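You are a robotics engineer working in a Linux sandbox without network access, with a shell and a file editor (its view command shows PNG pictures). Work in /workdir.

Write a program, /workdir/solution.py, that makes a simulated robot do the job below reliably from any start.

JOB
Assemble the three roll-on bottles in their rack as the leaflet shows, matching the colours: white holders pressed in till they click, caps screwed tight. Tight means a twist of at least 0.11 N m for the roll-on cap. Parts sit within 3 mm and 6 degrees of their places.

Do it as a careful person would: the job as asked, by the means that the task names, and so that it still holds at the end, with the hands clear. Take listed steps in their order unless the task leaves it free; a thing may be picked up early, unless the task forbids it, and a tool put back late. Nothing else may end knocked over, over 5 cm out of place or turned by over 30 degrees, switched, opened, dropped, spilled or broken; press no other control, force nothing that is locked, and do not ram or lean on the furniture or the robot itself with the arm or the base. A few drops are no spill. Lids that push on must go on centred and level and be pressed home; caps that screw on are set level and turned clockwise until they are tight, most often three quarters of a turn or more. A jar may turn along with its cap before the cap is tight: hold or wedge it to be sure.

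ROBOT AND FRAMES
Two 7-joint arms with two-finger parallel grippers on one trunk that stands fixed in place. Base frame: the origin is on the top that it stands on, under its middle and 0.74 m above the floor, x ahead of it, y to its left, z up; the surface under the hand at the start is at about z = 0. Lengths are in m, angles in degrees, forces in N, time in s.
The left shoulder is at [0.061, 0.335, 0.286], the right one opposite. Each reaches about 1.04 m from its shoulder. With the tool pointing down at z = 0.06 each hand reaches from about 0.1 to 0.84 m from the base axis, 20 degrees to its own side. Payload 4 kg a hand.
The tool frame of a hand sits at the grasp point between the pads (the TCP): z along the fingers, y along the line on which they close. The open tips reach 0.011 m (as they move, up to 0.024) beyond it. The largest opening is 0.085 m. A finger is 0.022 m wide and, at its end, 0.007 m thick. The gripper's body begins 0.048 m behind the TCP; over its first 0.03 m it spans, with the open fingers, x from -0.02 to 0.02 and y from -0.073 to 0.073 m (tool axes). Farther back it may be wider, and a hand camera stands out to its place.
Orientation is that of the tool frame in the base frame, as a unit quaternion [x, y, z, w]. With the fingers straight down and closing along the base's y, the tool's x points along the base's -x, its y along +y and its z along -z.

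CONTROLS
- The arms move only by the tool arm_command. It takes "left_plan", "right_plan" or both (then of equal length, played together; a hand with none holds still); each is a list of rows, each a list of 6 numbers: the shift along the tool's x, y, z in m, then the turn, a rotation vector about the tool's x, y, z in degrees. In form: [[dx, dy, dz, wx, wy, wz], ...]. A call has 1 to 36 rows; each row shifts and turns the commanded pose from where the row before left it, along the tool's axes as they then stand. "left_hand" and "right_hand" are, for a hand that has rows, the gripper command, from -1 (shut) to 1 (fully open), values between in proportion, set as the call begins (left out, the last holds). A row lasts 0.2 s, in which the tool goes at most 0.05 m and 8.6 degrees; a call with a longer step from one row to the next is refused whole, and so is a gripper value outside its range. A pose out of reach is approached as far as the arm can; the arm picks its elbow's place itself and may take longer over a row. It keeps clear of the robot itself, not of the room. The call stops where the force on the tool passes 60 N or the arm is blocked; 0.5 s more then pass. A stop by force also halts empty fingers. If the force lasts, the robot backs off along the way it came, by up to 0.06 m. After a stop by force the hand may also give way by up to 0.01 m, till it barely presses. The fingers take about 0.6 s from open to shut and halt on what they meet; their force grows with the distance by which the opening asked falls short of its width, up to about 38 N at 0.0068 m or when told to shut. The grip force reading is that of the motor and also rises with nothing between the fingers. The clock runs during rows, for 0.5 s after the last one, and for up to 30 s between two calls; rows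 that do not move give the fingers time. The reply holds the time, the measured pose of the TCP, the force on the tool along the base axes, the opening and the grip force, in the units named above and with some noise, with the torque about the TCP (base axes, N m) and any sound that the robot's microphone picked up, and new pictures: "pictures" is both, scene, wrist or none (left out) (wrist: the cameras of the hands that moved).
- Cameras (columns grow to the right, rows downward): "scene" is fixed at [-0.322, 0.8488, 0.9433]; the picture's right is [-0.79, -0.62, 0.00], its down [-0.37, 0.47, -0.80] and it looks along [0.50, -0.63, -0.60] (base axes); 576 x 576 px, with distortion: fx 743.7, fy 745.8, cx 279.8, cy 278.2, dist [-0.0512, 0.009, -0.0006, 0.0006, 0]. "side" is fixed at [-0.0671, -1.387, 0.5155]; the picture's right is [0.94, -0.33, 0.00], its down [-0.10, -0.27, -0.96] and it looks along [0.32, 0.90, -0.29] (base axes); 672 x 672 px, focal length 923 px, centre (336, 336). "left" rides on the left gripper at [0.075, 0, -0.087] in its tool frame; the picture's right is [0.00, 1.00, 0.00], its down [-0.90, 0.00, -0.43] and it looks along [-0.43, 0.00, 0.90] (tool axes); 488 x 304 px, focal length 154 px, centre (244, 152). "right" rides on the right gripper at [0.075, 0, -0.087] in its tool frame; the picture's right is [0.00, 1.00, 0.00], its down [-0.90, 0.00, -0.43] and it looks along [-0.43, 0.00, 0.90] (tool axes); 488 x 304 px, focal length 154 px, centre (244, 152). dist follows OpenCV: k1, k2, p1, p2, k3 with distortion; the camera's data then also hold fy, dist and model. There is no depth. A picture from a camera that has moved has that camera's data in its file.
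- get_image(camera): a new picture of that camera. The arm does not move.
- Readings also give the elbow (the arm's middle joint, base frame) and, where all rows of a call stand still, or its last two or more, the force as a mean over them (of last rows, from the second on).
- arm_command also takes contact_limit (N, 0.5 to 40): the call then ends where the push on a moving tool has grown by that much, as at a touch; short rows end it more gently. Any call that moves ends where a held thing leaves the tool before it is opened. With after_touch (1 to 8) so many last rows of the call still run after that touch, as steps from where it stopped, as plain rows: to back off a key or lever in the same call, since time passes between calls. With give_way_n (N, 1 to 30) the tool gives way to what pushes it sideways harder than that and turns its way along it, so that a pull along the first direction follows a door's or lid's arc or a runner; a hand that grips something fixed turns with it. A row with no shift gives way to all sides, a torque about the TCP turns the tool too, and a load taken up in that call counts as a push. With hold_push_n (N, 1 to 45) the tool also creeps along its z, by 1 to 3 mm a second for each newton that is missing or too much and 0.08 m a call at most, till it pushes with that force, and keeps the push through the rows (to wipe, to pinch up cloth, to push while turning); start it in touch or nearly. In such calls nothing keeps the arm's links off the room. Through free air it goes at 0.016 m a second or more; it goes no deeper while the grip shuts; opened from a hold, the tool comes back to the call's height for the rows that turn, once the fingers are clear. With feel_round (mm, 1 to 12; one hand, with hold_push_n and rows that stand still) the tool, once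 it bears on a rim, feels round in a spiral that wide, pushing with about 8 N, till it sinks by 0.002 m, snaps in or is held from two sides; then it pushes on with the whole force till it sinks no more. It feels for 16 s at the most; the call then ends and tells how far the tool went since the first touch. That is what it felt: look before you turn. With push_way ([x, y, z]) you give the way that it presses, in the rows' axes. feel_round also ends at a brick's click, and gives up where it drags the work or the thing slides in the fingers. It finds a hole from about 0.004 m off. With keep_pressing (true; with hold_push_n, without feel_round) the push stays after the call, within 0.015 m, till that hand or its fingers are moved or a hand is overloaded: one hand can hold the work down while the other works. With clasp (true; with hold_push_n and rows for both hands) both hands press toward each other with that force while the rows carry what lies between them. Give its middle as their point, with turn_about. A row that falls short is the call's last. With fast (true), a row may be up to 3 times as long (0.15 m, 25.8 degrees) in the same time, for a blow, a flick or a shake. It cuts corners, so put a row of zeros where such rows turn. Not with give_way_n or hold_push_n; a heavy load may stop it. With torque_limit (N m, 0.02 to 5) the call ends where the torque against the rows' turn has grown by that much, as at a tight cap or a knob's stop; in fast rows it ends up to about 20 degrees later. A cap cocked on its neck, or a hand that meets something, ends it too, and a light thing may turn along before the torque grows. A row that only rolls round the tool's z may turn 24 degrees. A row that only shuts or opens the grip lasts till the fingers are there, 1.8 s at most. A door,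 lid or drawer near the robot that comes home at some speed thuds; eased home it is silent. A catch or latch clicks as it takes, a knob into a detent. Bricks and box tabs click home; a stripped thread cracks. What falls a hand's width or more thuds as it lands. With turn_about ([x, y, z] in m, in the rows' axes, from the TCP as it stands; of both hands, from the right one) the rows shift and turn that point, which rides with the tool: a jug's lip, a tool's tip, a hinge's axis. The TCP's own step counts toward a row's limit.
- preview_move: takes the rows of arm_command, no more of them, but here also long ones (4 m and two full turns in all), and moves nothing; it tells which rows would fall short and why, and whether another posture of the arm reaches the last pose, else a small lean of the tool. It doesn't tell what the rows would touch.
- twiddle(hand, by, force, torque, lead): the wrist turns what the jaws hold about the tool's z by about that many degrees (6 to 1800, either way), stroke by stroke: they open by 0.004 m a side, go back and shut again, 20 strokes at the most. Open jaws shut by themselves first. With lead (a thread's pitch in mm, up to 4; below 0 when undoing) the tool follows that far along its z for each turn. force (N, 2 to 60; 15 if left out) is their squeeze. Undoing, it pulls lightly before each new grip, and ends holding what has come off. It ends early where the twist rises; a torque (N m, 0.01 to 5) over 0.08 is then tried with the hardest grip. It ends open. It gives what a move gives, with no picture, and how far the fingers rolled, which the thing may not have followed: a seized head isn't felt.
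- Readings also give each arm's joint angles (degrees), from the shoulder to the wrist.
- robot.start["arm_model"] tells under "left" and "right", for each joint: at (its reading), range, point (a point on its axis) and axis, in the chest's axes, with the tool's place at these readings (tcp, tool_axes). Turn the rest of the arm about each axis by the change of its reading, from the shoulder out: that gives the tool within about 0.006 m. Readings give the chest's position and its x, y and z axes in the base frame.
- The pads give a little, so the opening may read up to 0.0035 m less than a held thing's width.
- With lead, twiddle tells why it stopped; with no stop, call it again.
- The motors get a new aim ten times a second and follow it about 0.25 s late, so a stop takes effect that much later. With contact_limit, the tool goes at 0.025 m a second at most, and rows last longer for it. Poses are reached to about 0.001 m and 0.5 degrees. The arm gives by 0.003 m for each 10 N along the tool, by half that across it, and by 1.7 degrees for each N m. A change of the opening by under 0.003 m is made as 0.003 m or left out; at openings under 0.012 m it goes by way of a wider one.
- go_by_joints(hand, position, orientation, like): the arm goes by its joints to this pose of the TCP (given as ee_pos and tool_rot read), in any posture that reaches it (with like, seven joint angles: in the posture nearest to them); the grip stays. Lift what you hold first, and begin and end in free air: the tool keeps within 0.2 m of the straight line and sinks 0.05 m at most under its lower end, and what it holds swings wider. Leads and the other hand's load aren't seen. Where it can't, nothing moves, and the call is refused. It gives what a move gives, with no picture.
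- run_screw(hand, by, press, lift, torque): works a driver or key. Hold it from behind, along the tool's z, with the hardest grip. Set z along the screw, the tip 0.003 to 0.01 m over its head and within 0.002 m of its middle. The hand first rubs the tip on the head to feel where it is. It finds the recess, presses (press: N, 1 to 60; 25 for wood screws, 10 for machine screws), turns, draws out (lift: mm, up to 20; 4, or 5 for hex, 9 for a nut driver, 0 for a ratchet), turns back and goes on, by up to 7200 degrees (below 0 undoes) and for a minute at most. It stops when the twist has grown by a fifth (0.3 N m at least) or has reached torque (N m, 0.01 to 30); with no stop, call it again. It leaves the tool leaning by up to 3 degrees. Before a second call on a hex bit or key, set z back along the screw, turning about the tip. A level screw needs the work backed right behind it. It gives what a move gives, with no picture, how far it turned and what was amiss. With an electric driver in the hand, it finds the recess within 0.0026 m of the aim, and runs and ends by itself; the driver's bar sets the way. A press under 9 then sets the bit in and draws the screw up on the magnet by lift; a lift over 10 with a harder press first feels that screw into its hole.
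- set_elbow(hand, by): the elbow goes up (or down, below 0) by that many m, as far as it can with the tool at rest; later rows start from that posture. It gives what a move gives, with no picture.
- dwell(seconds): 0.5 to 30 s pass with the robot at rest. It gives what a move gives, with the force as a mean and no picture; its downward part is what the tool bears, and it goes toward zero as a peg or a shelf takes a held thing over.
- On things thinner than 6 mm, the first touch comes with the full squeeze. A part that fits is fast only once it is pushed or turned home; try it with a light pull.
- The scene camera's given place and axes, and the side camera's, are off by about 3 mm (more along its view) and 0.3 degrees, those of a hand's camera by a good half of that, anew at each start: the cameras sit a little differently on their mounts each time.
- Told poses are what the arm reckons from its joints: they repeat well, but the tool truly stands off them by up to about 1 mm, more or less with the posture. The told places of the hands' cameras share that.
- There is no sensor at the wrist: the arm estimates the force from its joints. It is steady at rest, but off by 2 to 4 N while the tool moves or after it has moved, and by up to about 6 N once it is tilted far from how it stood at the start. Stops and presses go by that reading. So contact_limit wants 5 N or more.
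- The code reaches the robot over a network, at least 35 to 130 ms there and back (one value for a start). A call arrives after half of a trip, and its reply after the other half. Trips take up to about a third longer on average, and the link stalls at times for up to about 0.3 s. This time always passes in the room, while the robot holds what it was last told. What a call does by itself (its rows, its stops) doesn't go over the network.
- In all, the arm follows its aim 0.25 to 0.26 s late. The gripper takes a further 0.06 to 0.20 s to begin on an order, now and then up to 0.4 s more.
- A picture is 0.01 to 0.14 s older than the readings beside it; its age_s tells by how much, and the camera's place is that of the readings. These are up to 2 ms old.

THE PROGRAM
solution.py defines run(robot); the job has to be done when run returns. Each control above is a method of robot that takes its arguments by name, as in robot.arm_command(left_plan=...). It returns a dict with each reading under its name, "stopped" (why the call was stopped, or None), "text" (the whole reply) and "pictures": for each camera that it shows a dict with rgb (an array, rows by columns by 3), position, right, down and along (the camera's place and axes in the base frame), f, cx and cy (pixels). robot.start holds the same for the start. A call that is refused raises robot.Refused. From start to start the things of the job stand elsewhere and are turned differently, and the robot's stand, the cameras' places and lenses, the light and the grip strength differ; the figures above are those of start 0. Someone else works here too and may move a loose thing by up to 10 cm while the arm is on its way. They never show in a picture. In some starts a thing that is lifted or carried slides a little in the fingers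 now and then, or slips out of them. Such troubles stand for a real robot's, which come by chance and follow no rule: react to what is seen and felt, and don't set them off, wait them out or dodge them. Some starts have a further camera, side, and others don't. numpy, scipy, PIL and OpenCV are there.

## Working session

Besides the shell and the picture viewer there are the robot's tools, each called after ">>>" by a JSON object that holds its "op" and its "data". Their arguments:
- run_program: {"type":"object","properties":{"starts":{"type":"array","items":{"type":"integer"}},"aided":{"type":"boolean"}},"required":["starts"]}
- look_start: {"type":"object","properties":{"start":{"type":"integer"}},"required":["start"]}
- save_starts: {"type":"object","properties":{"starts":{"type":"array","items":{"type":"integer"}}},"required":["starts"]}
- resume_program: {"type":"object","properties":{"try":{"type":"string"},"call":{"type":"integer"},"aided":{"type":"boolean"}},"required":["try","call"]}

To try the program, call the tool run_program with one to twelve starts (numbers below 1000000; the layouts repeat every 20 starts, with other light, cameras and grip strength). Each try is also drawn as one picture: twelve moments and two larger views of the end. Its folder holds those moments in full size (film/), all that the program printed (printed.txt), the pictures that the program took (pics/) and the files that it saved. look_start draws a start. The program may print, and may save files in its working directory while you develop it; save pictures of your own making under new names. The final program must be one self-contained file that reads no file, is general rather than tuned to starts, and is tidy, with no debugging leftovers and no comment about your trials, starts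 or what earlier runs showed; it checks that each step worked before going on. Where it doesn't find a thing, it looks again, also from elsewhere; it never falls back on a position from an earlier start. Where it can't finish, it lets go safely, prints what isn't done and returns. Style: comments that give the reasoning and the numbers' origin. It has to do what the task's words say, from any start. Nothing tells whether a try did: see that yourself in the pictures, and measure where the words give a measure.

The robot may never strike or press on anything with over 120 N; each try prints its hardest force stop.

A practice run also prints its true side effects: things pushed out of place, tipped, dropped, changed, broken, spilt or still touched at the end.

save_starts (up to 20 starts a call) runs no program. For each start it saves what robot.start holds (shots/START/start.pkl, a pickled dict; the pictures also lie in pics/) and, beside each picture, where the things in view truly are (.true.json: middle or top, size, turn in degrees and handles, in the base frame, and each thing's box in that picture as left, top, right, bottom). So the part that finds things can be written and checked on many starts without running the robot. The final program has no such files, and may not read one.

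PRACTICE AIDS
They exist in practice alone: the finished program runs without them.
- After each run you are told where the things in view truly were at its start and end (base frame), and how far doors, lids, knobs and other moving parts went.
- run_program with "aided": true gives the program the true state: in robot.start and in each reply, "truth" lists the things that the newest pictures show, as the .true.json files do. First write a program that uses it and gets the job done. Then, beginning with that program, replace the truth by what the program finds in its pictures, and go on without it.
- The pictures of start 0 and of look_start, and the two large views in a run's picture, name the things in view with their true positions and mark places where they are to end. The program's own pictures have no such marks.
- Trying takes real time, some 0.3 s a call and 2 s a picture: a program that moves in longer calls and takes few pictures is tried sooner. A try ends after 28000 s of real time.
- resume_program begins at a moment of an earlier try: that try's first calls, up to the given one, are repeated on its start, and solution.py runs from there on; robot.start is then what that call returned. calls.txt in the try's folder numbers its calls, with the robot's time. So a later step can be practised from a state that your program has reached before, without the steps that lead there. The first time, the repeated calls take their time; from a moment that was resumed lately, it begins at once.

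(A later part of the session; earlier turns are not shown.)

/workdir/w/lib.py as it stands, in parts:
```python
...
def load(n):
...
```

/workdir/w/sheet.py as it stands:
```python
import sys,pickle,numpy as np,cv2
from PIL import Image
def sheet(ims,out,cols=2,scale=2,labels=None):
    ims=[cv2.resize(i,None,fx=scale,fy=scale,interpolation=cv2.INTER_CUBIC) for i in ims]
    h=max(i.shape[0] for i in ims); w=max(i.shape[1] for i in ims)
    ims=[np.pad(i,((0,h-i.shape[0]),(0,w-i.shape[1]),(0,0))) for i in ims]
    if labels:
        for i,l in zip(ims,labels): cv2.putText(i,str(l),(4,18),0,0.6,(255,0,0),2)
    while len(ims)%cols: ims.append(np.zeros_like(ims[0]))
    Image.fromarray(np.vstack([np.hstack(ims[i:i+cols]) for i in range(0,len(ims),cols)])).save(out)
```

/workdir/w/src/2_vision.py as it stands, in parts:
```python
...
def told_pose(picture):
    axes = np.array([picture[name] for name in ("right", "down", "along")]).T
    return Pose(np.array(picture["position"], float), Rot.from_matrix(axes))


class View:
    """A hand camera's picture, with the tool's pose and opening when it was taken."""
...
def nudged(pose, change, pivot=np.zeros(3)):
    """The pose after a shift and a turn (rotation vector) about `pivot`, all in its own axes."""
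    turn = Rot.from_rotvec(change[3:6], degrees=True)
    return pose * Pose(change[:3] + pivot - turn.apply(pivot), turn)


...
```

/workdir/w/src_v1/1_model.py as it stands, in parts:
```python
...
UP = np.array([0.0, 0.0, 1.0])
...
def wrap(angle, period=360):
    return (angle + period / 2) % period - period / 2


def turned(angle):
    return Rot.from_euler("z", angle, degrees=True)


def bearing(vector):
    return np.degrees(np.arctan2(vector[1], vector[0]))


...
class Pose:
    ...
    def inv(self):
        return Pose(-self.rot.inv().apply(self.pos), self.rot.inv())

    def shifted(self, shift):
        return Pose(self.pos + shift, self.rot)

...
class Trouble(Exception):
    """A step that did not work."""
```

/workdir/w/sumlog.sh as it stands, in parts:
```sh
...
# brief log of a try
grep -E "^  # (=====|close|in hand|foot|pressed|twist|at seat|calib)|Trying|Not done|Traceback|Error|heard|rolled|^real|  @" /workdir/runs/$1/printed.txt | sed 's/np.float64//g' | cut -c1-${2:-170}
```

View /workdir/start0/pics/000_scene.png

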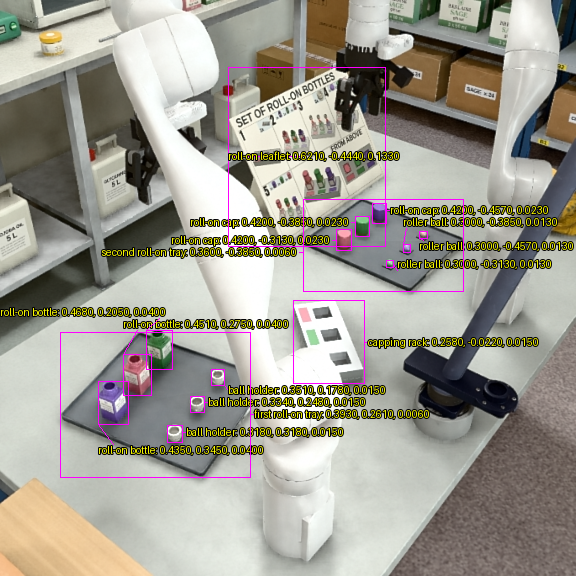

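```bash
cd /workdir/runs; grep -vE "^    \[view|  @" 016_start3/printed.txt | sed 's/np.float64//g' | cut -c1-170 | awk 'NR<=150' | sed -E 's/ g[0-9.]+ F\[[^]]*\] T[-0-9.]+//' 
```

```text
      1.0 r [ 496.5 -219.8  360.1] h179.9 l0.3 w85.3 q[-21  30 -63  72  27  92 143] 
      6.8 r [ 299.8 -430.   360.1] h20.1 l0.3 w85.3 q[-11  -8  10 104   2  84  41] 
      7.6 l [365.   91.9 360.2] h180.2 l0.3 w85.3 q[ 21  11 -20  85   4  84 138] 
      13.2 l [300.1 430.1 360.1] h-20.0 l0.2 w85.3 q[-10  -8  11 104   2  84  41] 
      17.0 r [231.3  41.  282.8] h-0.2 l0.3 w85.3 q[ 34  20 -42  92  14  73 -79] 
      20.8 r [174.4  16.  119.5] h-48.2 l0.1 w85.3 q[  53   26  -24  117   16   41 -136] 
      24.4 r [174.8  16.  120. ] h31.6 l0.3 w85.3 q[ 37  32 -48 116  33  46 -73] 
      26.4 r [174.8  16.1 120.2] h31.6 l0.2 w85.3 q[ 61  24 -13 117   8  40 -48] right hand out of reach, approached as far as the arm can:
      29.8 r [174.6  16.2 120.1] h111.9 l0.3 w85.3 q[ 46  28 -35 117  24  42  16] 
      33.2 r [174.5  16.3 120.3] h191.9 l0.3 w85.3 q[ 32  36 -57 116  40  50  80] 
      35.0 r [174.8  16.1 120.1] h191.9 l0.3 w85.3 q[ 52  26 -26 117  17  41 103] right hand out of reach, approached as far as the arm can:
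  # calibration [0.1737 0.0175 0.    ] -60.180166993256634 1.0 [-0.0009 -0.0295 -0.1125] [ 0.0463 -0.1129 -0.0176]
      41.0 r [ 298. -430.  360.] h19.9 l0.0 w85.3 q[ -4  -8  16 104   2  84  40] 
      44.3 l [230.2  39.2 281.1] h0.1 l0.4 w85.3 q[ 21   9 -45 104   7  69 -68] 
      51.4 l [173.1  15.3 120.1] h169.7 l0.4 w85.3 q[ 21  46 -77 121  54  60  64] 
      54.0 l [173.   15.3 120. ] h169.8 l0.2 w85.3 q[ 53  22 -21 122  13  38 107] left hand out of reach, approached as far as the arm can: 
      57.4 l [172.9  15.1 120.2] h249.6 l0.1 w85.3 q[ 70  20   0 123   0  37  40] 
      60.8 l [173.2  15.6 120.3] h-30.1 l0.1 w85.3 q[ 86  21  21 123 -12  38 -28] 
      64.2 l [172.3  15.3 120.3] h49.4 l0.3 w85.3 q[103  24  44 124 -26  41 -92] 
  # calibration [0.1742 0.0176 0.    ] -59.96671250824214 1.0 [-0.0002 -0.0303 -0.1095] [ 0.1308 -0.1846 -0.0939]
  # ===== bottle pink
      67.8 l [350.2 279.9 270.8] h0.0 l0.3 w85.3 q[ 75  -2  65 114   2  66 -10] 
      69.6 l [349.5 440.5 270.1] h-0.0 l0.2 w85.3 q[ 82 -11  95 112  12  67   8] 
  # survey [('green ball', [0.245, -0.2716, 0.0048], 1.0), ('green bottle', [0.4295, 0.2669, 0.0058], 0.94), ('pink bottle', [0.4119, 0.3366, 0.0058], 0.92), ('white hold
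      74.3 l [412.2 335.7 123.5] h-76.2 l0.2 w50.5 q[129 -41 109 121  49  55  29] 
      76.7 l [412.6 336.4 123.4] h-76.1 l0.0 w50.5 q[158 -23 158 120  13  39  67] left hand out of reach, approached as far as the arm can: 
  # close [0.411  0.3367 0.005 ] [-0.8758  0.1004  0.    ] 0.1 0.94
      77.5 l [410.2 336.5 104. ] h-76.1 l0.2 w50.5 q[157 -25 156 122  17  36  63] 
      79.6 l [410.5 336.5  64.2] h-76.1 l0.2 w50.5 q[156 -32 154 124  27  30  54] 
      81.4 l [410.7 336.5  64.4] h-76.0 l0.2 w32.1 q[156 -32 154 124  27  30  54] 
  # in hand [-0.554  -0.2847] 0.72
      85.8 l [159.3  86.8 176.4] h213.2 l0.4 w32.1 q[175 -21  93 131  28  51  46] left hand out of reach, approached as far as the arm can:
      86.6 l [159.4  86.9 176.5] h213.2 l0.4 w32.1 q[175 -21  93 131  28  51  46] left hand out of reach, approached as far as the arm can:
  # in hand [-0.9629 -1.5378] 0.69
  # rack [-0.8418 -0.0707  0.    ] -0.1 1.0 208
      87.5 l [159.2  87.  175.7] h213.2 l0.3 w32.1 q[176 -20  94 131  27  50  48] left hand out of reach, approached as far as the arm can:
      88.2 l [159.3  87.1 175.7] h213.2 l0.3 w32.1 q[176 -22  93 131  29  52  45] left hand out of reach, approached as far as the arm can: 
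      89.0 l [159.7  87.1 174.2] h213.0 l0.6 w32.1 q[175 -22  92 132  29  51  45] left hand out of reach, approached as far as the arm can: 
      89.8 l [160.3  86.3 173.9] h213.0 l0.6 w32.1 q[176 -23  92 131  30  51  44] left hand out of reach, approached as far as the arm can
      90.5 l [160.1  86.4 172.7] h213.0 l0.7 w32.1 q[176 -21  94 132  28  50  47] left hand out of reach, approached as far as the arm ca
  # lined up [12.8506  7.7603 79.3012]
      91.2 l [160.6  85.7 171.4] h213.0 l1.2 w32.1 q[176 -20  95 132  28  49  48] left hand out of reach, approached as far as the arm can:
  # foot 0.11200115653370156
Trying again: the bottle caught on the pocket's rim.
      95.1 l [410.4 336.5  88.5] h-75.8 l0.4 w32.1 q[136 -39 122 123  48  45  31] 
      97.2 l [410.5 337.   88.6] h-75.7 l0.3 w32.1 q[161 -27 162 122  15  33  66] left hand out of reach, approached as far as the arm can: 
      99.1 l [410.  336.4  64.3] h-76.2 l0.2 w32.1 q[161 -30 161 124  20  28  61] stopped in row 1 (left hand): the force on the tool chan
      100.9 l [410.5 336.6  64.3] h-76.2 l0.2 w44.0 q[161 -30 161 124  20  28  61] 
  # ===== bottle pink
      105.3 l [154.9  86.  177.9] h212.0 l0.3 w44.0 q[176 -20  94 131  26  51  49] left hand out of reach, approached as far as the arm can: 
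      106.1 l [155.   86.1 177.9] h212.2 l0.2 w44.0 q[176 -20  94 131  26  51  49] left hand out of reach, approached as far as the arm can: 
  # rack [0.0127 0.0591 0.    ] -0.01 1.0 202
  # at seat bottle [([0.4, 0.2, 1.2], 0.03), ([0.4, 0.3, 7.3], 0.06), ([-0.2, -0.1, 11.4], 0.05)]
      111.0 l [350.8 279.9 269.2] h-0.3 l0.5 w85.3 q[ 96  -5  84 114   5  66 -14] 
      112.9 l [350.4 440.  268.4] h0.1 l0.5 w85.3 q[ 84 -20  88 112  20  70  -3] 
      114.2 l [350.5 440.  268.6] h0.1 l0.3 w85.3 q[ 84 -11  97 112  11  67   9] left hand out of reach, approached as far as the arm can: 
  # survey [('green ball', [0.2451, -0.2708, 0.005], 1.0), ('green bottle', [0.4296, 0.267, 0.0058], 0.93), ('pink bottle', [0.4118, 0.3371, 0.0058], 0.92), ('violet bott
      118.8 l [412.  336.6 123.1] h-76.6 l0.2 w50.5 q[129 -41 109 121  49  55  29] 
      121.3 l [412.6 337.2 122.9] h-76.5 l0.4 w50.5 q[160 -22 161 120  12  39  69] left hand out of reach, approached as far as the arm can: r
  # close [0.411  0.3367 0.005 ] [-0.7516 -0.4659  0.    ] 0.8 0.89
      122.1 l [410.3 336.8 103.7] h-76.0 l0.3 w50.5 q[159 -25 160 122  14  36  66] 
      124.3 l [410.2 336.5  63.4] h-75.6 l0.2 w50.5 q[158 -31 158 124  24  29  57] 
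      126.0 l [410.5 336.3  65.1] h-75.6 l0.5 w32.1 q[159 -31 158 124  24  30  56] 
  # in hand [-0.9895 -1.2602] 0.73
      130.3 l [156.4  84.7 178.6] h212.0 l0.6 w32.1 q[175 -18  95 131  24  50  52] left hand out of reach, approached as far as the arm can:
      131.2 l [156.4  84.8 178.6] h212.0 l0.6 w32.1 q[175 -18  95 131  24  50  52] left hand out of reach, approached as far as the arm can:
  # in hand [-1.6111 -2.1945] 0.68
  # rack [0.0939 0.0819 0.    ] 0.11 1.0 200
      132.1 l [156.3  85.  177.3] h212.0 l0.5 w32.1 q[175 -20  93 131  27  50  49] left hand out of reach, approached as far as the arm ca
      132.9 l [156.4  85.1 177.1] h212.0 l0.5 w32.1 q[175 -21  93 131  28  51  48] left hand out of reach, approached as far as the arm can:
      133.6 l [156.3  84.6 175.6] h212.0 l0.6 w32.1 q[176 -21  93 131  28  50  47] left hand out of reach, approached as far as the arm can:
      134.4 l [156.3  84.7 175.4] h212.0 l1.0 w32.1 q[175 -21  92 132  28  50  46] left hand out of reach, approached as far as the arm can:
      135.1 l [156.4  85.1 174.3] h212.2 l1.0 w32.1 q[175 -20  94 132  27  49  48] left hand out of reach, approached as far as the arm can: 
  # lined up [ 8.9305  6.2368 80.2034]
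      135.9 l [157.1  84.  173.3] h212.2 l1.1 w32.1 q[176 -20  95 132  27  49  49] left hand out of reach, approached as far as the arm can
  # foot 0.11320341695269848
Trying again: the bottle caught on the pocket's rim.
      139.7 l [410.8 336.4  88. ] h-75.9 l0.2 w32.1 q[136 -38 123 123  48  44  31] 
      141.4 l [411.5 336.6  88.6] h-75.9 l0.2 w32.1 q[152 -29 149 123  26  34  54] left hand out of reach, approached as far as the arm ca
      143.2 l [410.2 336.4  65. ] h-75.9 l0.2 w32.1 q[152 -33 148 124  33  32  47] stopped in row 1 (left hand): the force on the tool chang
      144.8 l [410.2 336.4  65. ] h-75.9 l0.2 w44.0 q[152 -33 148 124  33  32  47] 
  # ===== bottle pink
      149.1 l [159.   86.5 176.6] h213.4 l0.2 w44.0 q[176 -21  94 131  28  52  47] left hand out of reach, approached as far as the arm can: 
      149.9 l [158.9  86.7 176.5] h213.4 l0.2 w44.0 q[176 -21  94 131  28  51  47] left hand out of reach, approached as far as the arm can: 
  # rack [-0.0073 -0.2528  0.    ] -0.09 1.0 208
  # at seat bottle [([0.0, 0.0, 0.0], 0.0), ([0.6, 0.3, 7.6], 0.05), ([0.1, 0.1, 12.4], 0.05)]
      154.8 l [350.3 280.8 270.2] h0.1 l0.5 w85.3 q[ 96  -6  82 114   6  66 -16] 
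      156.6 l [350.4 440.8 269.7] h0.0 l0.2 w85.3 q[ 83 -21  86 112  22  70  -5] 
      157.9 l [350.5 440.3 269.6] h0.0 l0.3 w85.3 q[ 82 -12  94 112  12  67   7] left hand out of reach, approached as far as the arm can: 
  # survey [('green ball', [0.2449, -0.2718, 0.0045], 1.0), ('green bottle', [0.4295, 0.2669, 0.0053], 0.94), ('pink bottle', [0.411, 0.3371, 0.005], 0.93), ('white holde
      162.5 l [409.8 336.1 123.2] h-76.8 l0.4 w50.5 q[128 -41 108 121  49  56  29] 
      164.8 l [410.7 336.5 123.7] h-76.6 l0.3 w50.5 q[155 -23 154 120  16  40  65] left hand out of reach, approached as far as the arm can
  # close [0.4103 0.3367 0.005 ] [-0.6876 -0.3942  0.    ] 0.4 0.93
      165.6 l [409.5 335.8 103.3] h-76.2 l0.3 w50.5 q[155 -26 153 122  20  36  60] 
      167.8 l [409.8 337.4  63.7] h-76.0 l0.2 w50.5 q[154 -32 151 124  30  30  51] 
      169.3 l [409.8 337.5  63.8] h-76.0 l0.2 w32.1 q[154 -32 151 124  30  30  51] 
  # in hand [-0.8987 -0.0481] 0.72
      173.8 l [155.   85.4 177.9] h211.6 l0.2 w32.1 q[176 -19  95 131  24  50  52] left hand out of reach, approached as far as the arm can
      174.6 l [155.   85.5 177.9] h211.6 l0.2 w32.1 q[176 -18  95 131  24  50  52] left hand out of reach, approached as far as the arm can
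  # in hand [-1.4642 -1.1752] 0.69
  # rack [-0.0304  0.2206  0.    ] 0.08 1.0 201
      175.5 l [155.1  85.7 176.8] h211.6 l0.2 w32.1 q[176 -20  94 131  26  50  50] left hand out of reach, approached as far as the arm can:
      176.2 l [155.   85.9 176.7] h211.6 l0.2 w32.1 q[176 -21  93 131  27  51  48] left hand out of reach, approached as far as the arm can
      177.0 l [155.3  85.8 175.6] h211.6 l0.7 w32.1 q[175 -22  92 132  28  51  46] left hand out of reach, approached as far as the arm can: 
      177.7 l [155.5  85.4 175.1] h211.6 l0.6 w32.1 q[176 -22  92 131  29  51  46] left hand out of reach, approached as far as the arm can: r
      178.5 l [155.7  85.7 173.8] h211.6 l0.9 w32.1 q[175 -20  94 132  27  49  49] left hand out of reach, approached as far as the arm can
  # lined up [ 7.7915  6.595  80.997 ]
      179.2 l [156.5  84.6 172.7] h211.6 l1.3 w32.1 q[175 -19  95 132  26  48  50] left hand out of reach, approached as far as the arm ca
  # foot 0.11389699436072007
Trying again: the bottle caught on the pocket's rim.
      183.1 l [410.  337.2  88.9] h-76.1 l0.2 w32.1 q[136 -38 123 124  48  44  31] 
      184.7 l [410.1 337.1  89.9] h-76.1 l0.1 w32.1 q[152 -29 149 123  26  35  54] left hand out of reach, approached as far as the arm can:
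      186.6 l [409.4 337.4  67.9] h-76.1 l0.2 w32.1 q[152 -32 149 124  32  31  49] stopped in row 1 (left hand): the force on the tool chan
      188.1 l [410.1 336.9  68. ] h-76.1 l0.1 w44.0 q[153 -32 150 124  32  31  49] 
  # ===== bottle pink
      192.4 l [153.9  84.7 178.5] h211.7 l0.5 w44.0 q[175 -19  94 131  24  50  52] left hand out of reach, approached as far as the arm can: r
      193.2 l [154.1  85.  178.4] h211.7 l0.5 w44.0 q[175 -19  94 131  24  50  52] left hand out of reach, approached as far as the arm can: r
  # rack [ 0.0931 -0.1028  0.    ] -0.06 1.0 199
  # at seat bottle [([0.0, 0.0, 0.0], 0.0), ([0.3, 0.2, 6.9], 0.06), ([0.0, 0.0, 12.0], 0.0)]
      198.1 l [349.5 280.3 271.8] h0.0 l0.4 w85.3 q[ 92  -6  79 115   6  66 -16] 
      199.9 l [349.6 440.2 270.3] h-0.1 l0.2 w85.3 q[ 83 -21  86 112  22  71  -5] 
      201.2 l [349.9 440.2 270. ] h-0.0 l0.3 w85.3 q[ 82 -11  95 112  12  68   8] left hand out of reach, approached as far as the arm can: r
  # survey [('green ball', [0.2451, -0.2716, 0.0048], 1.0), ('green bottle', [0.4295, 0.2667, 0.005], 0.94), ('pink bottle', [0.4105, 0.3373, 0.005], 0.91), ('white holde
      206.0 l [410.8 336.7 122.8] h-76.4 l0.2 w50.5 q[128 -41 108 121  49  55  28] 
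      208.3 l [410.9 336.7 123.3] h-76.4 l0.2 w50.5 q[155 -23 155 121  15  39  65] left hand out of reach, approached as far as the arm can: 
  # close [0.4098 0.3372 0.005 ] [-0.7554 -0.0914  0.    ] 0.6 0.93
      209.2 l [409.1 337.7 103.7] h-75.8 l0.5 w50.5 q[154 -26 153 122  19  37  61] 
      211.3 l [410.2 336.5  64. ] h-75.8 l0.0 w50.5 q[154 -32 152 124  30  30  50] 
      213.1 l [409.7 337.   63.9] h-75.8 l0.0 w32.1 q[154 -32 152 124  30  30  50] 
  # in hand [-0.2265  0.145 ] 0.74
      217.5 l [154.9  87.3 177.3] h212.4 l0.3 w32.1 q[176 -19  94 131  26  50  50] left hand out of reach, approached as far as the arm can
      218.3 l [155.   87.4 177.3] h212.4 l0.3 w32.1 q[176 -19  94 131  26  50  50] left hand out of reach, approached as far as the arm can
  # in hand [-0.9814 -0.6146] 0.7
  # rack [-0.1367  0.1574  0.    ] 0.05 1.0 204
      219.2 l [155.   87.5 177.1] h212.4 l0.3 w32.1 q[176 -21  92 131  28  52  46] left hand out of reach, approached as far as the arm can:
      220.0 l [155.3  87.7 176.1] h211.9 l0.3 w32.1 q[175 -22  92 131  28  51  47] left hand out of reach, approached as far as the arm c
      220.7 l [155.5  87.1 175.1] h211.9 l0.3 w32.1 q[176 -22  92 131  28  51  47] left hand out of reach, approached as far as the arm ca
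      221.5 l [155.6  87.2 173.5] h211.9 l0.7 w32.1 q[175 -22  92 132  29  50  46] left hand out of reach, approached as far as the arm can:
      222.2 l [155.6  87.2 173.4] h211.9 l0.7 w32.1 q[175 -22  92 132  29  50  46] left hand out of reach, approached as far as the arm can:
  # lined up [ 8.4489  8.4554 80.5   ]
      223.0 l [156.3  86.5 172.4] h211.9 l0.8 w32.1 q[176 -23  92 132  30  50  45] left hand out of reach, approached as far as the arm can
  # foot 0.11350000000000002
Trying again: the bottle caught on the pocket's rim.
      226.8 l [408.8 337.9  88.8] h-75.5 l0.3 w32.1 q[133 -41 118 124  52  48  27] 
      229.1 l [409.9 337.8  88.7] h-75.5 l0.3 w32.1 q[163 -26 165 123  12  32  68] left hand out of reach, approached as far as the arm can
      231.1 l [408.5 337.4  64. ] h-75.9 l0.2 w32.1 q[162 -30 162 124  19  28  62] stopped in row 1 (left hand): the force on the tool chan
      232.7 l [408.5 337.5  64. ] h-75.9 l0.2 w44.0 q[162 -30 162 124  19  28  62] 
  # ===== bottle pink
      236.9 l [154.6  85.4 178.4] h212.0 l0.2 w44.0 q[176 -20  93 131  26  51  49] left hand out of reach, approached as far as the arm can: 
      237.9 l [154.8  85.6 178.5] h212.0 l0.1 w44.0 q[176 -18  95 131  24  50  52] left hand out of reach, approached as far as the arm can: r
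```

```bash
cd /workdir; python3 - <<'E'
import pickle
s=pickle.load(open('shots/3/start.pkl','rb'))
import json
print(json.dumps(s['arm_model'],default=lambda o:o.tolist()))
print([k for k in s])
E
```

```text
{"left": {"at": [21.35, 11.46, -20.35, 86.88, 3.85, 82.35, 137.89], "range": [[-175.0, 175.0], [-126.0, 126.0], [-175.0, 175.0], [2.0, 145.0], [-175.0, 175.0], [-117.0, 117.0], [-175.0, 175.0]], "point": [[0.06, 0.33, -0.1283], [0.062, 0.335, 0.0], [0.1032, 0.3257, 0.2062], [0.138, 0.3057, 0.4128], [0.2876, 0.1631, 0.3856], [0.3657, 0.0929, 0.3716], [0.3654, 0.0924, 0.2041]], "axis": [[0.0, 0.0, -1.0], [0.3641, 0.9314, 0.0], [0.1851, -0.0724, 0.9801], [0.6588, 0.7491, -0.0691], [0.7382, -0.6614, -0.1327], [0.667, 0.745, -0.0026], [-0.0014, -0.0023, -1.0]], "slides": [false, false, false, false, false, false, false], "tcp": [0.3652, 0.0921, 0.0621], "tool_axes": [[-1.0, -0.0047, 0.0014], [-0.0047, 1.0, -0.0023], [-0.0014, -0.0023, -1.0]]}, "right": {"at": [-22.75, 32.7, -62.08, 83.27, 28.89, 81.12, 140.05], "range": [[-175.0, 175.0], [-126.0, 126.0], [-175.0, 175.0], [2.0, 145.0], [-175.0, 175.0], [-117.0, 117.0], [-175.0, 175.0]], "point": [[0.06, -0.33, -0.1283], [0.0579, -0.335, 0.0], [0.1603, -0.3848, 0.1771], [0.2619, -0.4241, 0.3572], [0.4168, -0.2875, 0.3284], [0.497, -0.2203, 0.3122], [0.4971, -0.22, 0.1448]], "axis": [[0.0, 0.0, 1.0], [0.3866, 0.9222, 0.0], [-0.4982, 0.2089, -0.8415], [-0.5047, 0.7193, 0.4773], [-0.7585, -0.6335, 0.1527], [-0.641, 0.7675, -0.0001], [-0.0014, -0.0011, 1.0]], "slides": [false, false, false, false, false, false, false], "tcp": [0.4973, -0.2198, 0.0027], "tool_axes": [[-1.0, 0.0015, -0.0014], [0.0015, 1.0, 0.0011], [0.0014, 0.0011, -1.0]]}}
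['stopped', 'text', 't', 'left_ee_pos', 'left_tool_rot', 'left_force', 'left_torque', 'left_gripper_width', 'left_grip_force', 'left_joint angles', 'left_elbow', 'right_ee_pos', 'right_tool_rot', 'right_force', 'right_torque', 'right_gripper_width', 'right_grip_force', 'right_joint angles', 'right_elbow', 'chest position', 'chest axes', 'pictures', 'arm_model']
```

```bash
cd /workdir; python3 - <<'E'
import json,glob,numpy as np
np.set_printoptions(precision=3,suppress=True,linewidth=200)
for s in range(20):
    T={}
    for f in glob.glob(f'shots/{s}/pics/*.true.json')+glob.glob(f'shots/{s}/*.true.json'):
        J=json.load(open(f))
        for t in (J if isinstance(J,list) else J.get('things',[])):
            T[(t['name'],tuple(t.get('centre',t.get('top',[]))))]=t
    if s==0:
        for k,t in T.items():
            if 'tray' in k[0] or 'leaf' in k[0] or 'cap' in k[0]: print(t)
    g=lambda n:[t for k,t in T.items() if n in k[0]]
    print(s,*[f"{n[:5]} {np.array(t['centre'][:2])} {t.get('yaw')}" for n in ('first','rack','second','leaflet') for t in g(n)], 'capx',max([t['centre'][0] for t in g('roll-on cap')],default=None), [ (k[0],k[1]) for k in T if not any(w in k[0] for w in ('roll','ball','rack'))])
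E
grep -n -B6 -A12 "left the tool" runs/016_start5/printed.txt | cut -c1-260 | head -40
```

```text
{'name': 'capping rack', 'centre': [0.258, -0.022, 0.015], 'size': [0.2, 0.084, 0.03], 'yaw': 140.0, 'tilt': 0, 'foot_top_z': [0.0, 0.03], 'box': [146, 0, 181, 22]}
{'name': 'roll-on cap', 'centre': [0.42, -0.313, 0.023], 'size': [0.031, 0.031, 0.036], 'yaw': -90.0, 'tilt': 0, 'foot_top_z': [0.005, 0.041], 'box': [22, 44, 61, 65]}
{'name': 'roll-on cap', 'centre': [0.42, -0.385, 0.023], 'size': [0.031, 0.031, 0.036], 'yaw': -90.0, 'tilt': 0, 'foot_top_z': [0.005, 0.041], 'box': [0, 46, 27, 65]}
{'name': 'roll-on cap', 'centre': [0.42, -0.457, 0.023], 'size': [0.031, 0.031, 0.036], 'yaw': -90.0, 'tilt': 0, 'foot_top_z': [0.005, 0.041]}
{'name': 'second roll-on tray', 'centre': [0.36, -0.385, 0.006], 'size': [0.24, 0.28, 0.012], 'yaw': -90.0, 'tilt': 0, 'foot_top_z': [0.0, 0.012], 'box': [0, 0, 91, 97]}
{'name': 'first roll-on tray', 'centre': [0.393, 0.261, 0.006], 'size': [0.24, 0.28, 0.012], 'yaw': -77.0, 'tilt': 0, 'foot_top_z': [0.0, 0.012], 'box': [263, 0, 398, 121]}
{'name': 'roll-on leaflet', 'centre': [0.621, -0.444, 0.133], 'size': [0.42, 0.193, 0.265], 'yaw': -91.0, 'tilt': 0, 'foot_top_z': [0.0, 0.265], 'box': [0, 107, 135, 259]}
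0 first [0.393 0.261] -77.0 rack [ 0.258 -0.022] 140.0 secon [ 0.36  -0.385] -90.0 leafl [ 0.621 -0.444] -91.0 capx 0.42 []
1 first [0.363 0.411] -96.0 rack [ 0.14  -0.039] 69.0 secon [ 0.3 -0.3] -87.0 leafl [ 0.56 -0.33] -90.0 capx 0.364 []
2 first [0.427 0.318] -118.0 rack [ 0.194 -0.018] -97.0 secon [ 0.36  -0.335] -90.0 leafl [ 0.616 -0.379] -92.0 capx 0.42 []
3 first [0.353 0.322] -76.0 rack [0.173 0.017] -60.0 secon [ 0.301 -0.344] -91.0 leafl [ 0.568 -0.4  ] -91.0 capx 0.363 []
4 first [0.372 0.366] -75.0 rack [0.195 0.052] 113.0 secon [ 0.308 -0.32 ] -90.0 leafl [ 0.56 -0.33] -90.0 capx 0.368 []
5 first [0.329 0.453] -99.0 rack [0.178 0.035] -93.0 secon [ 0.297 -0.236] -91.0 leafl [ 0.567 -0.316] -90.0 capx 0.359 []
6 first [0.324 0.351] -93.0 rack [0.17  0.038] 92.0 secon [ 0.297 -0.284] -90.0 leafl [ 0.57  -0.359] -89.0 capx 0.357 []
7 first [0.355 0.451] -87.0 rack [0.212 0.196] -149.0 secon [ 0.305 -0.238] -90.0 leafl [ 0.57  -0.308] -90.0 capx 0.365 []
8 first [0.381 0.348] -77.0 rack [ 0.23  -0.108] -1.0 secon [ 0.35  -0.392] -93.0 leafl [ 0.612 -0.383] -89.0 capx 0.413 []
9 first [0.312 0.419] -91.0 rack [0.211 0.034] -55.0 secon [ 0.3   -0.269] -86.0 leafl [ 0.566 -0.314] -92.0 capx 0.364 []
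10 first [0.402 0.543] -90.0 rack [0.218 0.139] -95.0 secon [ 0.298 -0.183] -92.0 leafl [ 0.566 -0.261] -91.0 capx 0.361 []
11 first [0.357 0.379] -73.0 rack [0.222 0.103] 88.0 secon [ 0.31  -0.285] -90.0 leafl [ 0.568 -0.308] -91.0 capx 0.37 []
12 first [0.333 0.368] -90.0 rack [0.207 0.084] 112.0 secon [ 0.295 -0.319] -93.0 leafl [ 0.56 -0.33] -90.0 capx 0.36 []
13 first [0.399 0.444] -95.0 rack [0.208 0.01 ] 142.0 secon [ 0.36  -0.235] -90.0 leafl [ 0.615 -0.256] -89.0 capx 0.42 []
14 first [0.346 0.285] -115.0 rack [ 0.212 -0.08 ] 20.0 secon [ 0.302 -0.377] -92.0 leafl [ 0.56 -0.43] -90.0 capx 0.365 []
15 first [0.362 0.387] -88.0 rack [ 0.183 -0.01 ] -147.0 secon [ 0.36  -0.386] -90.0 leafl [ 0.618 -0.386] -90.0 capx 0.42 []
16 first [0.417 0.249] -113.0 rack [ 0.197 -0.057] -34.0 secon [ 0.35  -0.441] -88.0 leafl [ 0.617 -0.49 ] -92.0 capx 0.412 []
17 first [0.386 0.414] -111.0 rack [ 0.2   -0.005] -37.0 secon [ 0.353 -0.274] -88.0 leafl [ 0.61 -0.33] -90.0 capx 0.416 []
18 first [0.348 0.426] -90.0 rack [0.197 0.06 ] -83.0 secon [ 0.304 -0.299] -90.0 leafl [ 0.568 -0.33 ] -91.0 capx 0.364 []
19 first [0.443 0.312] -98.0 rack [ 0.252 -0.055] 172.0 secon [ 0.36  -0.335] -90.0 leafl [ 0.617 -0.397] -90.0 capx 0.42 []
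74-      115.0 l [376.5 372.4 103.8] h80.8 l0.0 w50.3 g0.1 F[0.2, -0.9, 1.4] T0.05 q[ 16  22  31 127 -20  35 -51] 
75-      117.1 l [376.  371.7  64.4] h80.8 l0.2 w50.3 g0.0 F[-0.4, 0.2, 0.7] T0.18 q[ 11  28  25 130 -27  27 -46] 
76-      118.9 l [376.1 371.7  64.5] h80.8 l0.0 w31.8 g41.3 F[0.1, -0.2, 1.3] T0.17 q[ 11  28  25 130 -26  27 -46] 
77-  @ roll-on bottle [0.376, 0.372, 0.04] tool [ 0.3 -0.1 24.5] tilt 0 yaw -99.0
78-    [view 20 left]
79-  # in hand [-0.673   0.4817] 0.69
80:      120.2 l [376.5 371.7 175. ] h80.8 l0.3 w24.1 g0.0 F[1.0, -0.2, 0.4] T0.02 q[ 23  13  36 122 -10  48 -61] stopped in row 4 (left hand): the held thing left the tool; the commanded pose is now the measured one
81:Trying again: the left arm stopped on its way (stopped in row 4 (left hand): the held thing left the tool; the commanded pose is now the measured one).
82-  @ roll-on bottle [0.322, 0.37, 0.021] tool [-11.1 -53.7 153.9] tilt 90 yaw -68.0
83-    [view 21 left]
84-  # ===== bottle green
85-      126.3 l [186.8  34.4 177.3] h267.1 l0.2 w24.4 g0.0 F[1.6, -0.5, -2.1] T0.13 q[ 59  12 -10 120   3  48  23] 
86-  @ roll-on bottle [0.322, 0.37, 0.021] tool [-342.5 -117.5  155.7] tilt 90 yaw -68.0
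87-    [view 22 left]
88-  # rack [-0.1047  0.2526  0.    ] 0.03 1.0 144
89-  # at seat bottle [([0.0, 0.0, 0.0], 0.0), ([0.0, 0.0, 6.0], 0.0), ([0.0, 0.0, 12.0], 0.0)]
90-      129.6 l [350.1 280.3 270.3] h0.0 l0.2 w85.1 g0.0 F[1.2, -0.4, -0.2] T-0.02 q[ 28   0  18 113   0  66  -9] 
91-  @ roll-on bottle [0.322, 0.37, 0.021] tool [-27.6 -90.2 249.2] tilt 90 yaw -68.0
92-    [view 23 left]
93-      131.5 l [349.5 440.2 270.3] h0.1 l0.3 w85.1 g0.1 F[0.8, 0.2, -0.1] T-0.01 q[ 10   3  33 112  -2  66  24] 
```

```bash
cd /workdir/w; cp -r src src_v2; cat > src/3_arm.py <<'E'
# ---------------------------------------------------------------------------------- moving

UPPER_ARM, FOREARM, WRIST = 0.421, 0.314, 0.31  # between the joints and on to the TCP, as in the arm model
NEAREST, FARTHEST = 0.26, 0.71  # the wrist's distance from the shoulder that the elbow allows
JOINT_ROOM = np.array([150, 110, 150, 143, 150, 105, 150])  # their ranges, less some room for fine moves
OPEN = 0.085


def tool_rot(heading, lean=0.0):
    """Fingers down, camera on the side `heading`, the wrist leant to that side by `lean`."""
    return turned(heading + 180) * Rot.from_euler("y", 180 - lean, degrees=True)


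def heading_of(rot):
    return bearing(rot.apply([0, 1, 0])) + 90


class Arm:
    """One arm with its gripper and camera."""

    def __init__(self, robot, side):
        self.robot, self.side = robot, side
        self.sign = 1 if side == "left" else -1
        self.shoulder = np.array([0.06, 0.33 * self.sign, 0.286])
        self.reply = robot.start
        camera = told_pose(robot.start["pictures"][side])
        self.mount = Pose(self.pose.pos, camera.rot).inv() * camera
        self.heard = ""
        self.aim = self.pose  # rows start from the commanded pose, which the robot doesn't tell

    def reading(self, name):
        return self.reply[f"{self.side}_{name}"]

    @property
    def pose(self):
        return Pose(np.array(self.reading("ee_pos"), float), Rot.from_quat(self.reading("tool_rot")))

    @property
    def opening(self):
        return self.reading("gripper_width")

    def wrist(self, pose):
        return pose([0, 0, -WRIST]) - self.shoulder

    def joints(self, pose):
        """The joint angles for a pose with the elbow on top; None if it is out of reach."""
        wrist = self.wrist(pose)
        span = np.linalg.norm(wrist)
        if not NEAREST - 1e-6 <= span <= FARTHEST:
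            return None
        bend = np.arccos((span ** 2 - UPPER_ARM ** 2 - FOREARM ** 2) / (2 * UPPER_ARM * FOREARM))
        pitch = np.arccos(wrist[2] / span) - np.arctan2(FOREARM * np.sin(bend), UPPER_ARM + FOREARM * np.cos(bend))
        forearm = turned(bearing(wrist)) * Rot.from_euler("y", pitch + bend)
        roll, nod, twist = (forearm.inv() * pose.rot * turned(180)).as_euler("ZYZ", degrees=True)
        if abs(roll) > 110:  # the same pose with the wrist bent the other way
            roll, nod, twist = wrap(roll + 180), -nod, wrap(twist + 180)
        angles = np.array([-bearing(wrist), np.degrees(pitch), 0, np.degrees(bend), roll, nod, twist])
        angles[::2] *= self.sign
        return angles if (abs(angles) <= JOINT_ROOM).all() else None

    def strain(self, pose):
        """A cost that grows towards the last joint's limits, and where the wrist is straight."""
        angles = self.joints(pose)
        if angles is None:
            return np.inf
        return (angles[6] / 110) ** 4 + (angles[4] / 90) ** 2 + max(15 - abs(angles[5]), 0) / 5

    def within_reach(self, pose):
        """The pose, raised out of the zone round the shoulder that the wrist can't enter."""
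        wrist = self.wrist(pose)
        lacking = NEAREST ** 2 - wrist[:2] @ wrist[:2]
        return pose.shifted(UP * max(np.sqrt(lacking) - wrist[2], 0)) if lacking > 0 else pose

    def take(self, reply):
        """Note the reply of a call that may have ended anywhere."""
        self.reply = reply
        self.heard += str(reply.get("heard", ""))
        self.aim = self.pose
        return reply

    def follow(self, poses, opening=None, rest=0, **options):
        """One row to each pose and `rest` rows standing still; gives why it stopped, or None."""
        rows, last = [], self.aim
        for pose in poses:
            step = last.inv() * pose
            rows.append([float(v) for v in (*step.pos, *step.rot.as_rotvec(degrees=True))])
            last = pose
        rows += [[0.0] * 6] * rest
        if opening is not None:
            options[f"{self.side}_hand"] = float(np.clip(2 * opening / OPEN - 1, -1, 1))
        if self.take(self.robot.arm_command(**{f"{self.side}_plan": rows}, **options))["stopped"]:
            return self.reply["stopped"]
        # The tool scatters by some 0.4 mm round the commanded pose; a larger gap means that
        # the command itself has changed.
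        gap = last.inv() * self.pose
        if np.linalg.norm(gap.pos) < 0.0015 and gap.rot.magnitude() < np.radians(1):
            self.aim = nudged(last, 0.5 * np.r_[gap.pos, gap.rot.as_rotvec(degrees=True)])
        return None

    def move(self, goal, **options):
        """Straight to a near goal, by up to 0.04 m and 8 degrees a row."""
        shift, turn = goal.pos - self.aim.pos, (self.aim.rot.inv() * goal.rot).as_rotvec()
        count = int(max(np.linalg.norm(shift) / 0.04, np.degrees(np.linalg.norm(turn)) / 8)) + 1
        return self.follow([Pose(self.aim.pos + shift * share, self.aim.rot * Rot.from_rotvec(turn * share))
                            for share in np.arange(1, count + 1) / count], **options)

    def travel(self, goal, height, opening=None):
        """Up to `height`, across, and down to the goal, through free air.

        The way across is gone by the joints: steered by rows, the first and third joints wind
        up against each other until one is at its limit.
        """
        stopped, gap = None, self.aim.inv() * goal
        if np.linalg.norm((goal.pos - self.aim.pos)[:2]) > 0.01 or gap.rot.magnitude() > np.radians(8):
            above = self.within_reach(goal.shifted(UP * max(height - goal.pos[2], 0)))
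            like = self.joints(above)
            if like is None:
                raise Trouble(f"the {self.side} arm doesn't reach the place")
            if self.aim.pos[2] < height - 0.002:
                stopped = self.rise(height - self.aim.pos[2])
            stopped = stopped or self.take(self.robot.go_by_joints(
                hand=self.side, position=above.pos.tolist(), orientation=above.rot.as_quat().tolist(),
                like=like.tolist()))["stopped"]
        stopped = stopped or self.move(goal, opening=opening, rest=2 if opening is None else 3)
        if stopped or np.linalg.norm(self.pose.pos - goal.pos) > 0.005:
            raise Trouble(f"the {self.side} arm didn't get there ({stopped or 'out of reach'})")

    def turn(self, angle, step, **options):
        """Roll about the tool's z, clockwise from above, by `step` a row."""
        count = int(abs(angle) / step) + 1
        return self.follow([nudged(self.aim, np.r_[np.zeros(5), angle * k / count])
                            for k in range(1, count + 1)], **options)

    def rise(self, by, **options):
        return self.move(self.aim.shifted(UP * by), **options)

    def grip(self, opening):
        self.follow([], opening=opening, rest=4)

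    def look(self):
        picture = self.robot.get_image(camera=self.side)["pictures"][self.side]
        return View(picture, self.pose, self.opening, self.mount)

    def go_home(self, height=0.2):
        """Out of the other arm's way, and higher than the leaflet (0.265 m)."""
        self.travel(Pose(np.array([0.3, 0.43 * self.sign, 0.36]), tool_rot(-20 * self.sign)), height, OPEN)


E
cat > t8.py <<'E'
from lib import *
s=pickle.load(open('/workdir/shots/3/start.pkl','rb'))
R=types.SimpleNamespace(start=s)
def fk(side,q):
    m=s['arm_model'][side]; P=Pose(np.array(m['tcp']),Rot.from_matrix(np.array(m['tool_axes']).T))
    for i in range(6,-1,-1):
        r=Rot.from_rotvec(np.array(m['axis'][i])*(q[i]-m['at'][i]),degrees=True); p=np.array(m['point'][i])
        P=Pose(p-r.apply(p),r)*P
    return P.shifted(UP*.2858)
if __name__=='__main__':
  rng=np.random.default_rng(0)
  for side in ('left','right'):
    A=Arm(R,side)
    for k in range(6):
        p=Pose(np.array([rng.uniform(.2,.45),A.sign*rng.uniform(0,.5),.1]),tool_rot(rng.uniform(0,360),rng.uniform(-50,40)))
        q=A.joints(p)
        if q is None: continue
        g=fk(side,q); print(side,q.round(),(g.pos-p.pos).round(3),np.degrees((g.rot.inv()*p.rot).magnitude()).round(1))
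  A=Arm(R,'left')
  for a,b in (((.45,.27,.18),(.16,.09,.18)),((.32,.37,.18),(.2,-.15,.18)),((.35,.44,.27),(.45,.2,.14)),((.3,.43,.36),(.23,.04,.28))):
    qa,qb=[A.joints(Pose(np.array(x),tool_rot(0))) for x in (a,b)]
    print(np.array([fk('left',qa+(qb-qa)*t).pos for t in np.linspace(0,1,7)]).T.round(3))
E
python3 t8.py
```

```text
left [-15.  21.   0. 133.  28.  13. 130.] [ 0.    -0.001 -0.   ] 0.0
left [ 20.  36.   0. 114. -61.  39. 129.] [-0.    -0.001 -0.   ] 0.0
left [  18.   29.    0.  114.   14.   45. -136.] [-0.    -0.001 -0.   ] 0.0
left [ 68.  23.   0. 125.  10.  38.  42.] [-0.001 -0.001 -0.   ] 0.0
right [ 16.  45.  -0.  94. -10.  78. -11.] [ 0.     0.001 -0.   ] 0.0
right [  13.   26.   -0.  122.   18.   42. -140.] [-0.     0.001 -0.   ] 0.0
right [-19.  16.  -0. 138.  14.  26.  88.] [ 0.     0.001 -0.   ] 0.0
[[0.45  0.413 0.369 0.318 0.265 0.211 0.159]
 [0.269 0.21  0.162 0.126 0.102 0.09  0.089]
 [0.18  0.182 0.183 0.184 0.183 0.182 0.18 ]]
[[ 0.321  0.364  0.388  0.386  0.354  0.291  0.199]
 [ 0.369  0.302  0.217  0.121  0.021 -0.073 -0.151]
 [ 0.18   0.186  0.189  0.19   0.189  0.185  0.18 ]]
[[0.351 0.381 0.406 0.427 0.441 0.449 0.45 ]
 [0.439 0.41  0.375 0.336 0.293 0.247 0.199]
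 [0.27  0.251 0.232 0.21  0.188 0.164 0.14 ]]
[[0.301 0.331 0.347 0.345 0.325 0.285 0.229]
 [0.429 0.371 0.305 0.233 0.162 0.095 0.039]
 [0.36  0.348 0.335 0.322 0.309 0.294 0.28 ]]
```

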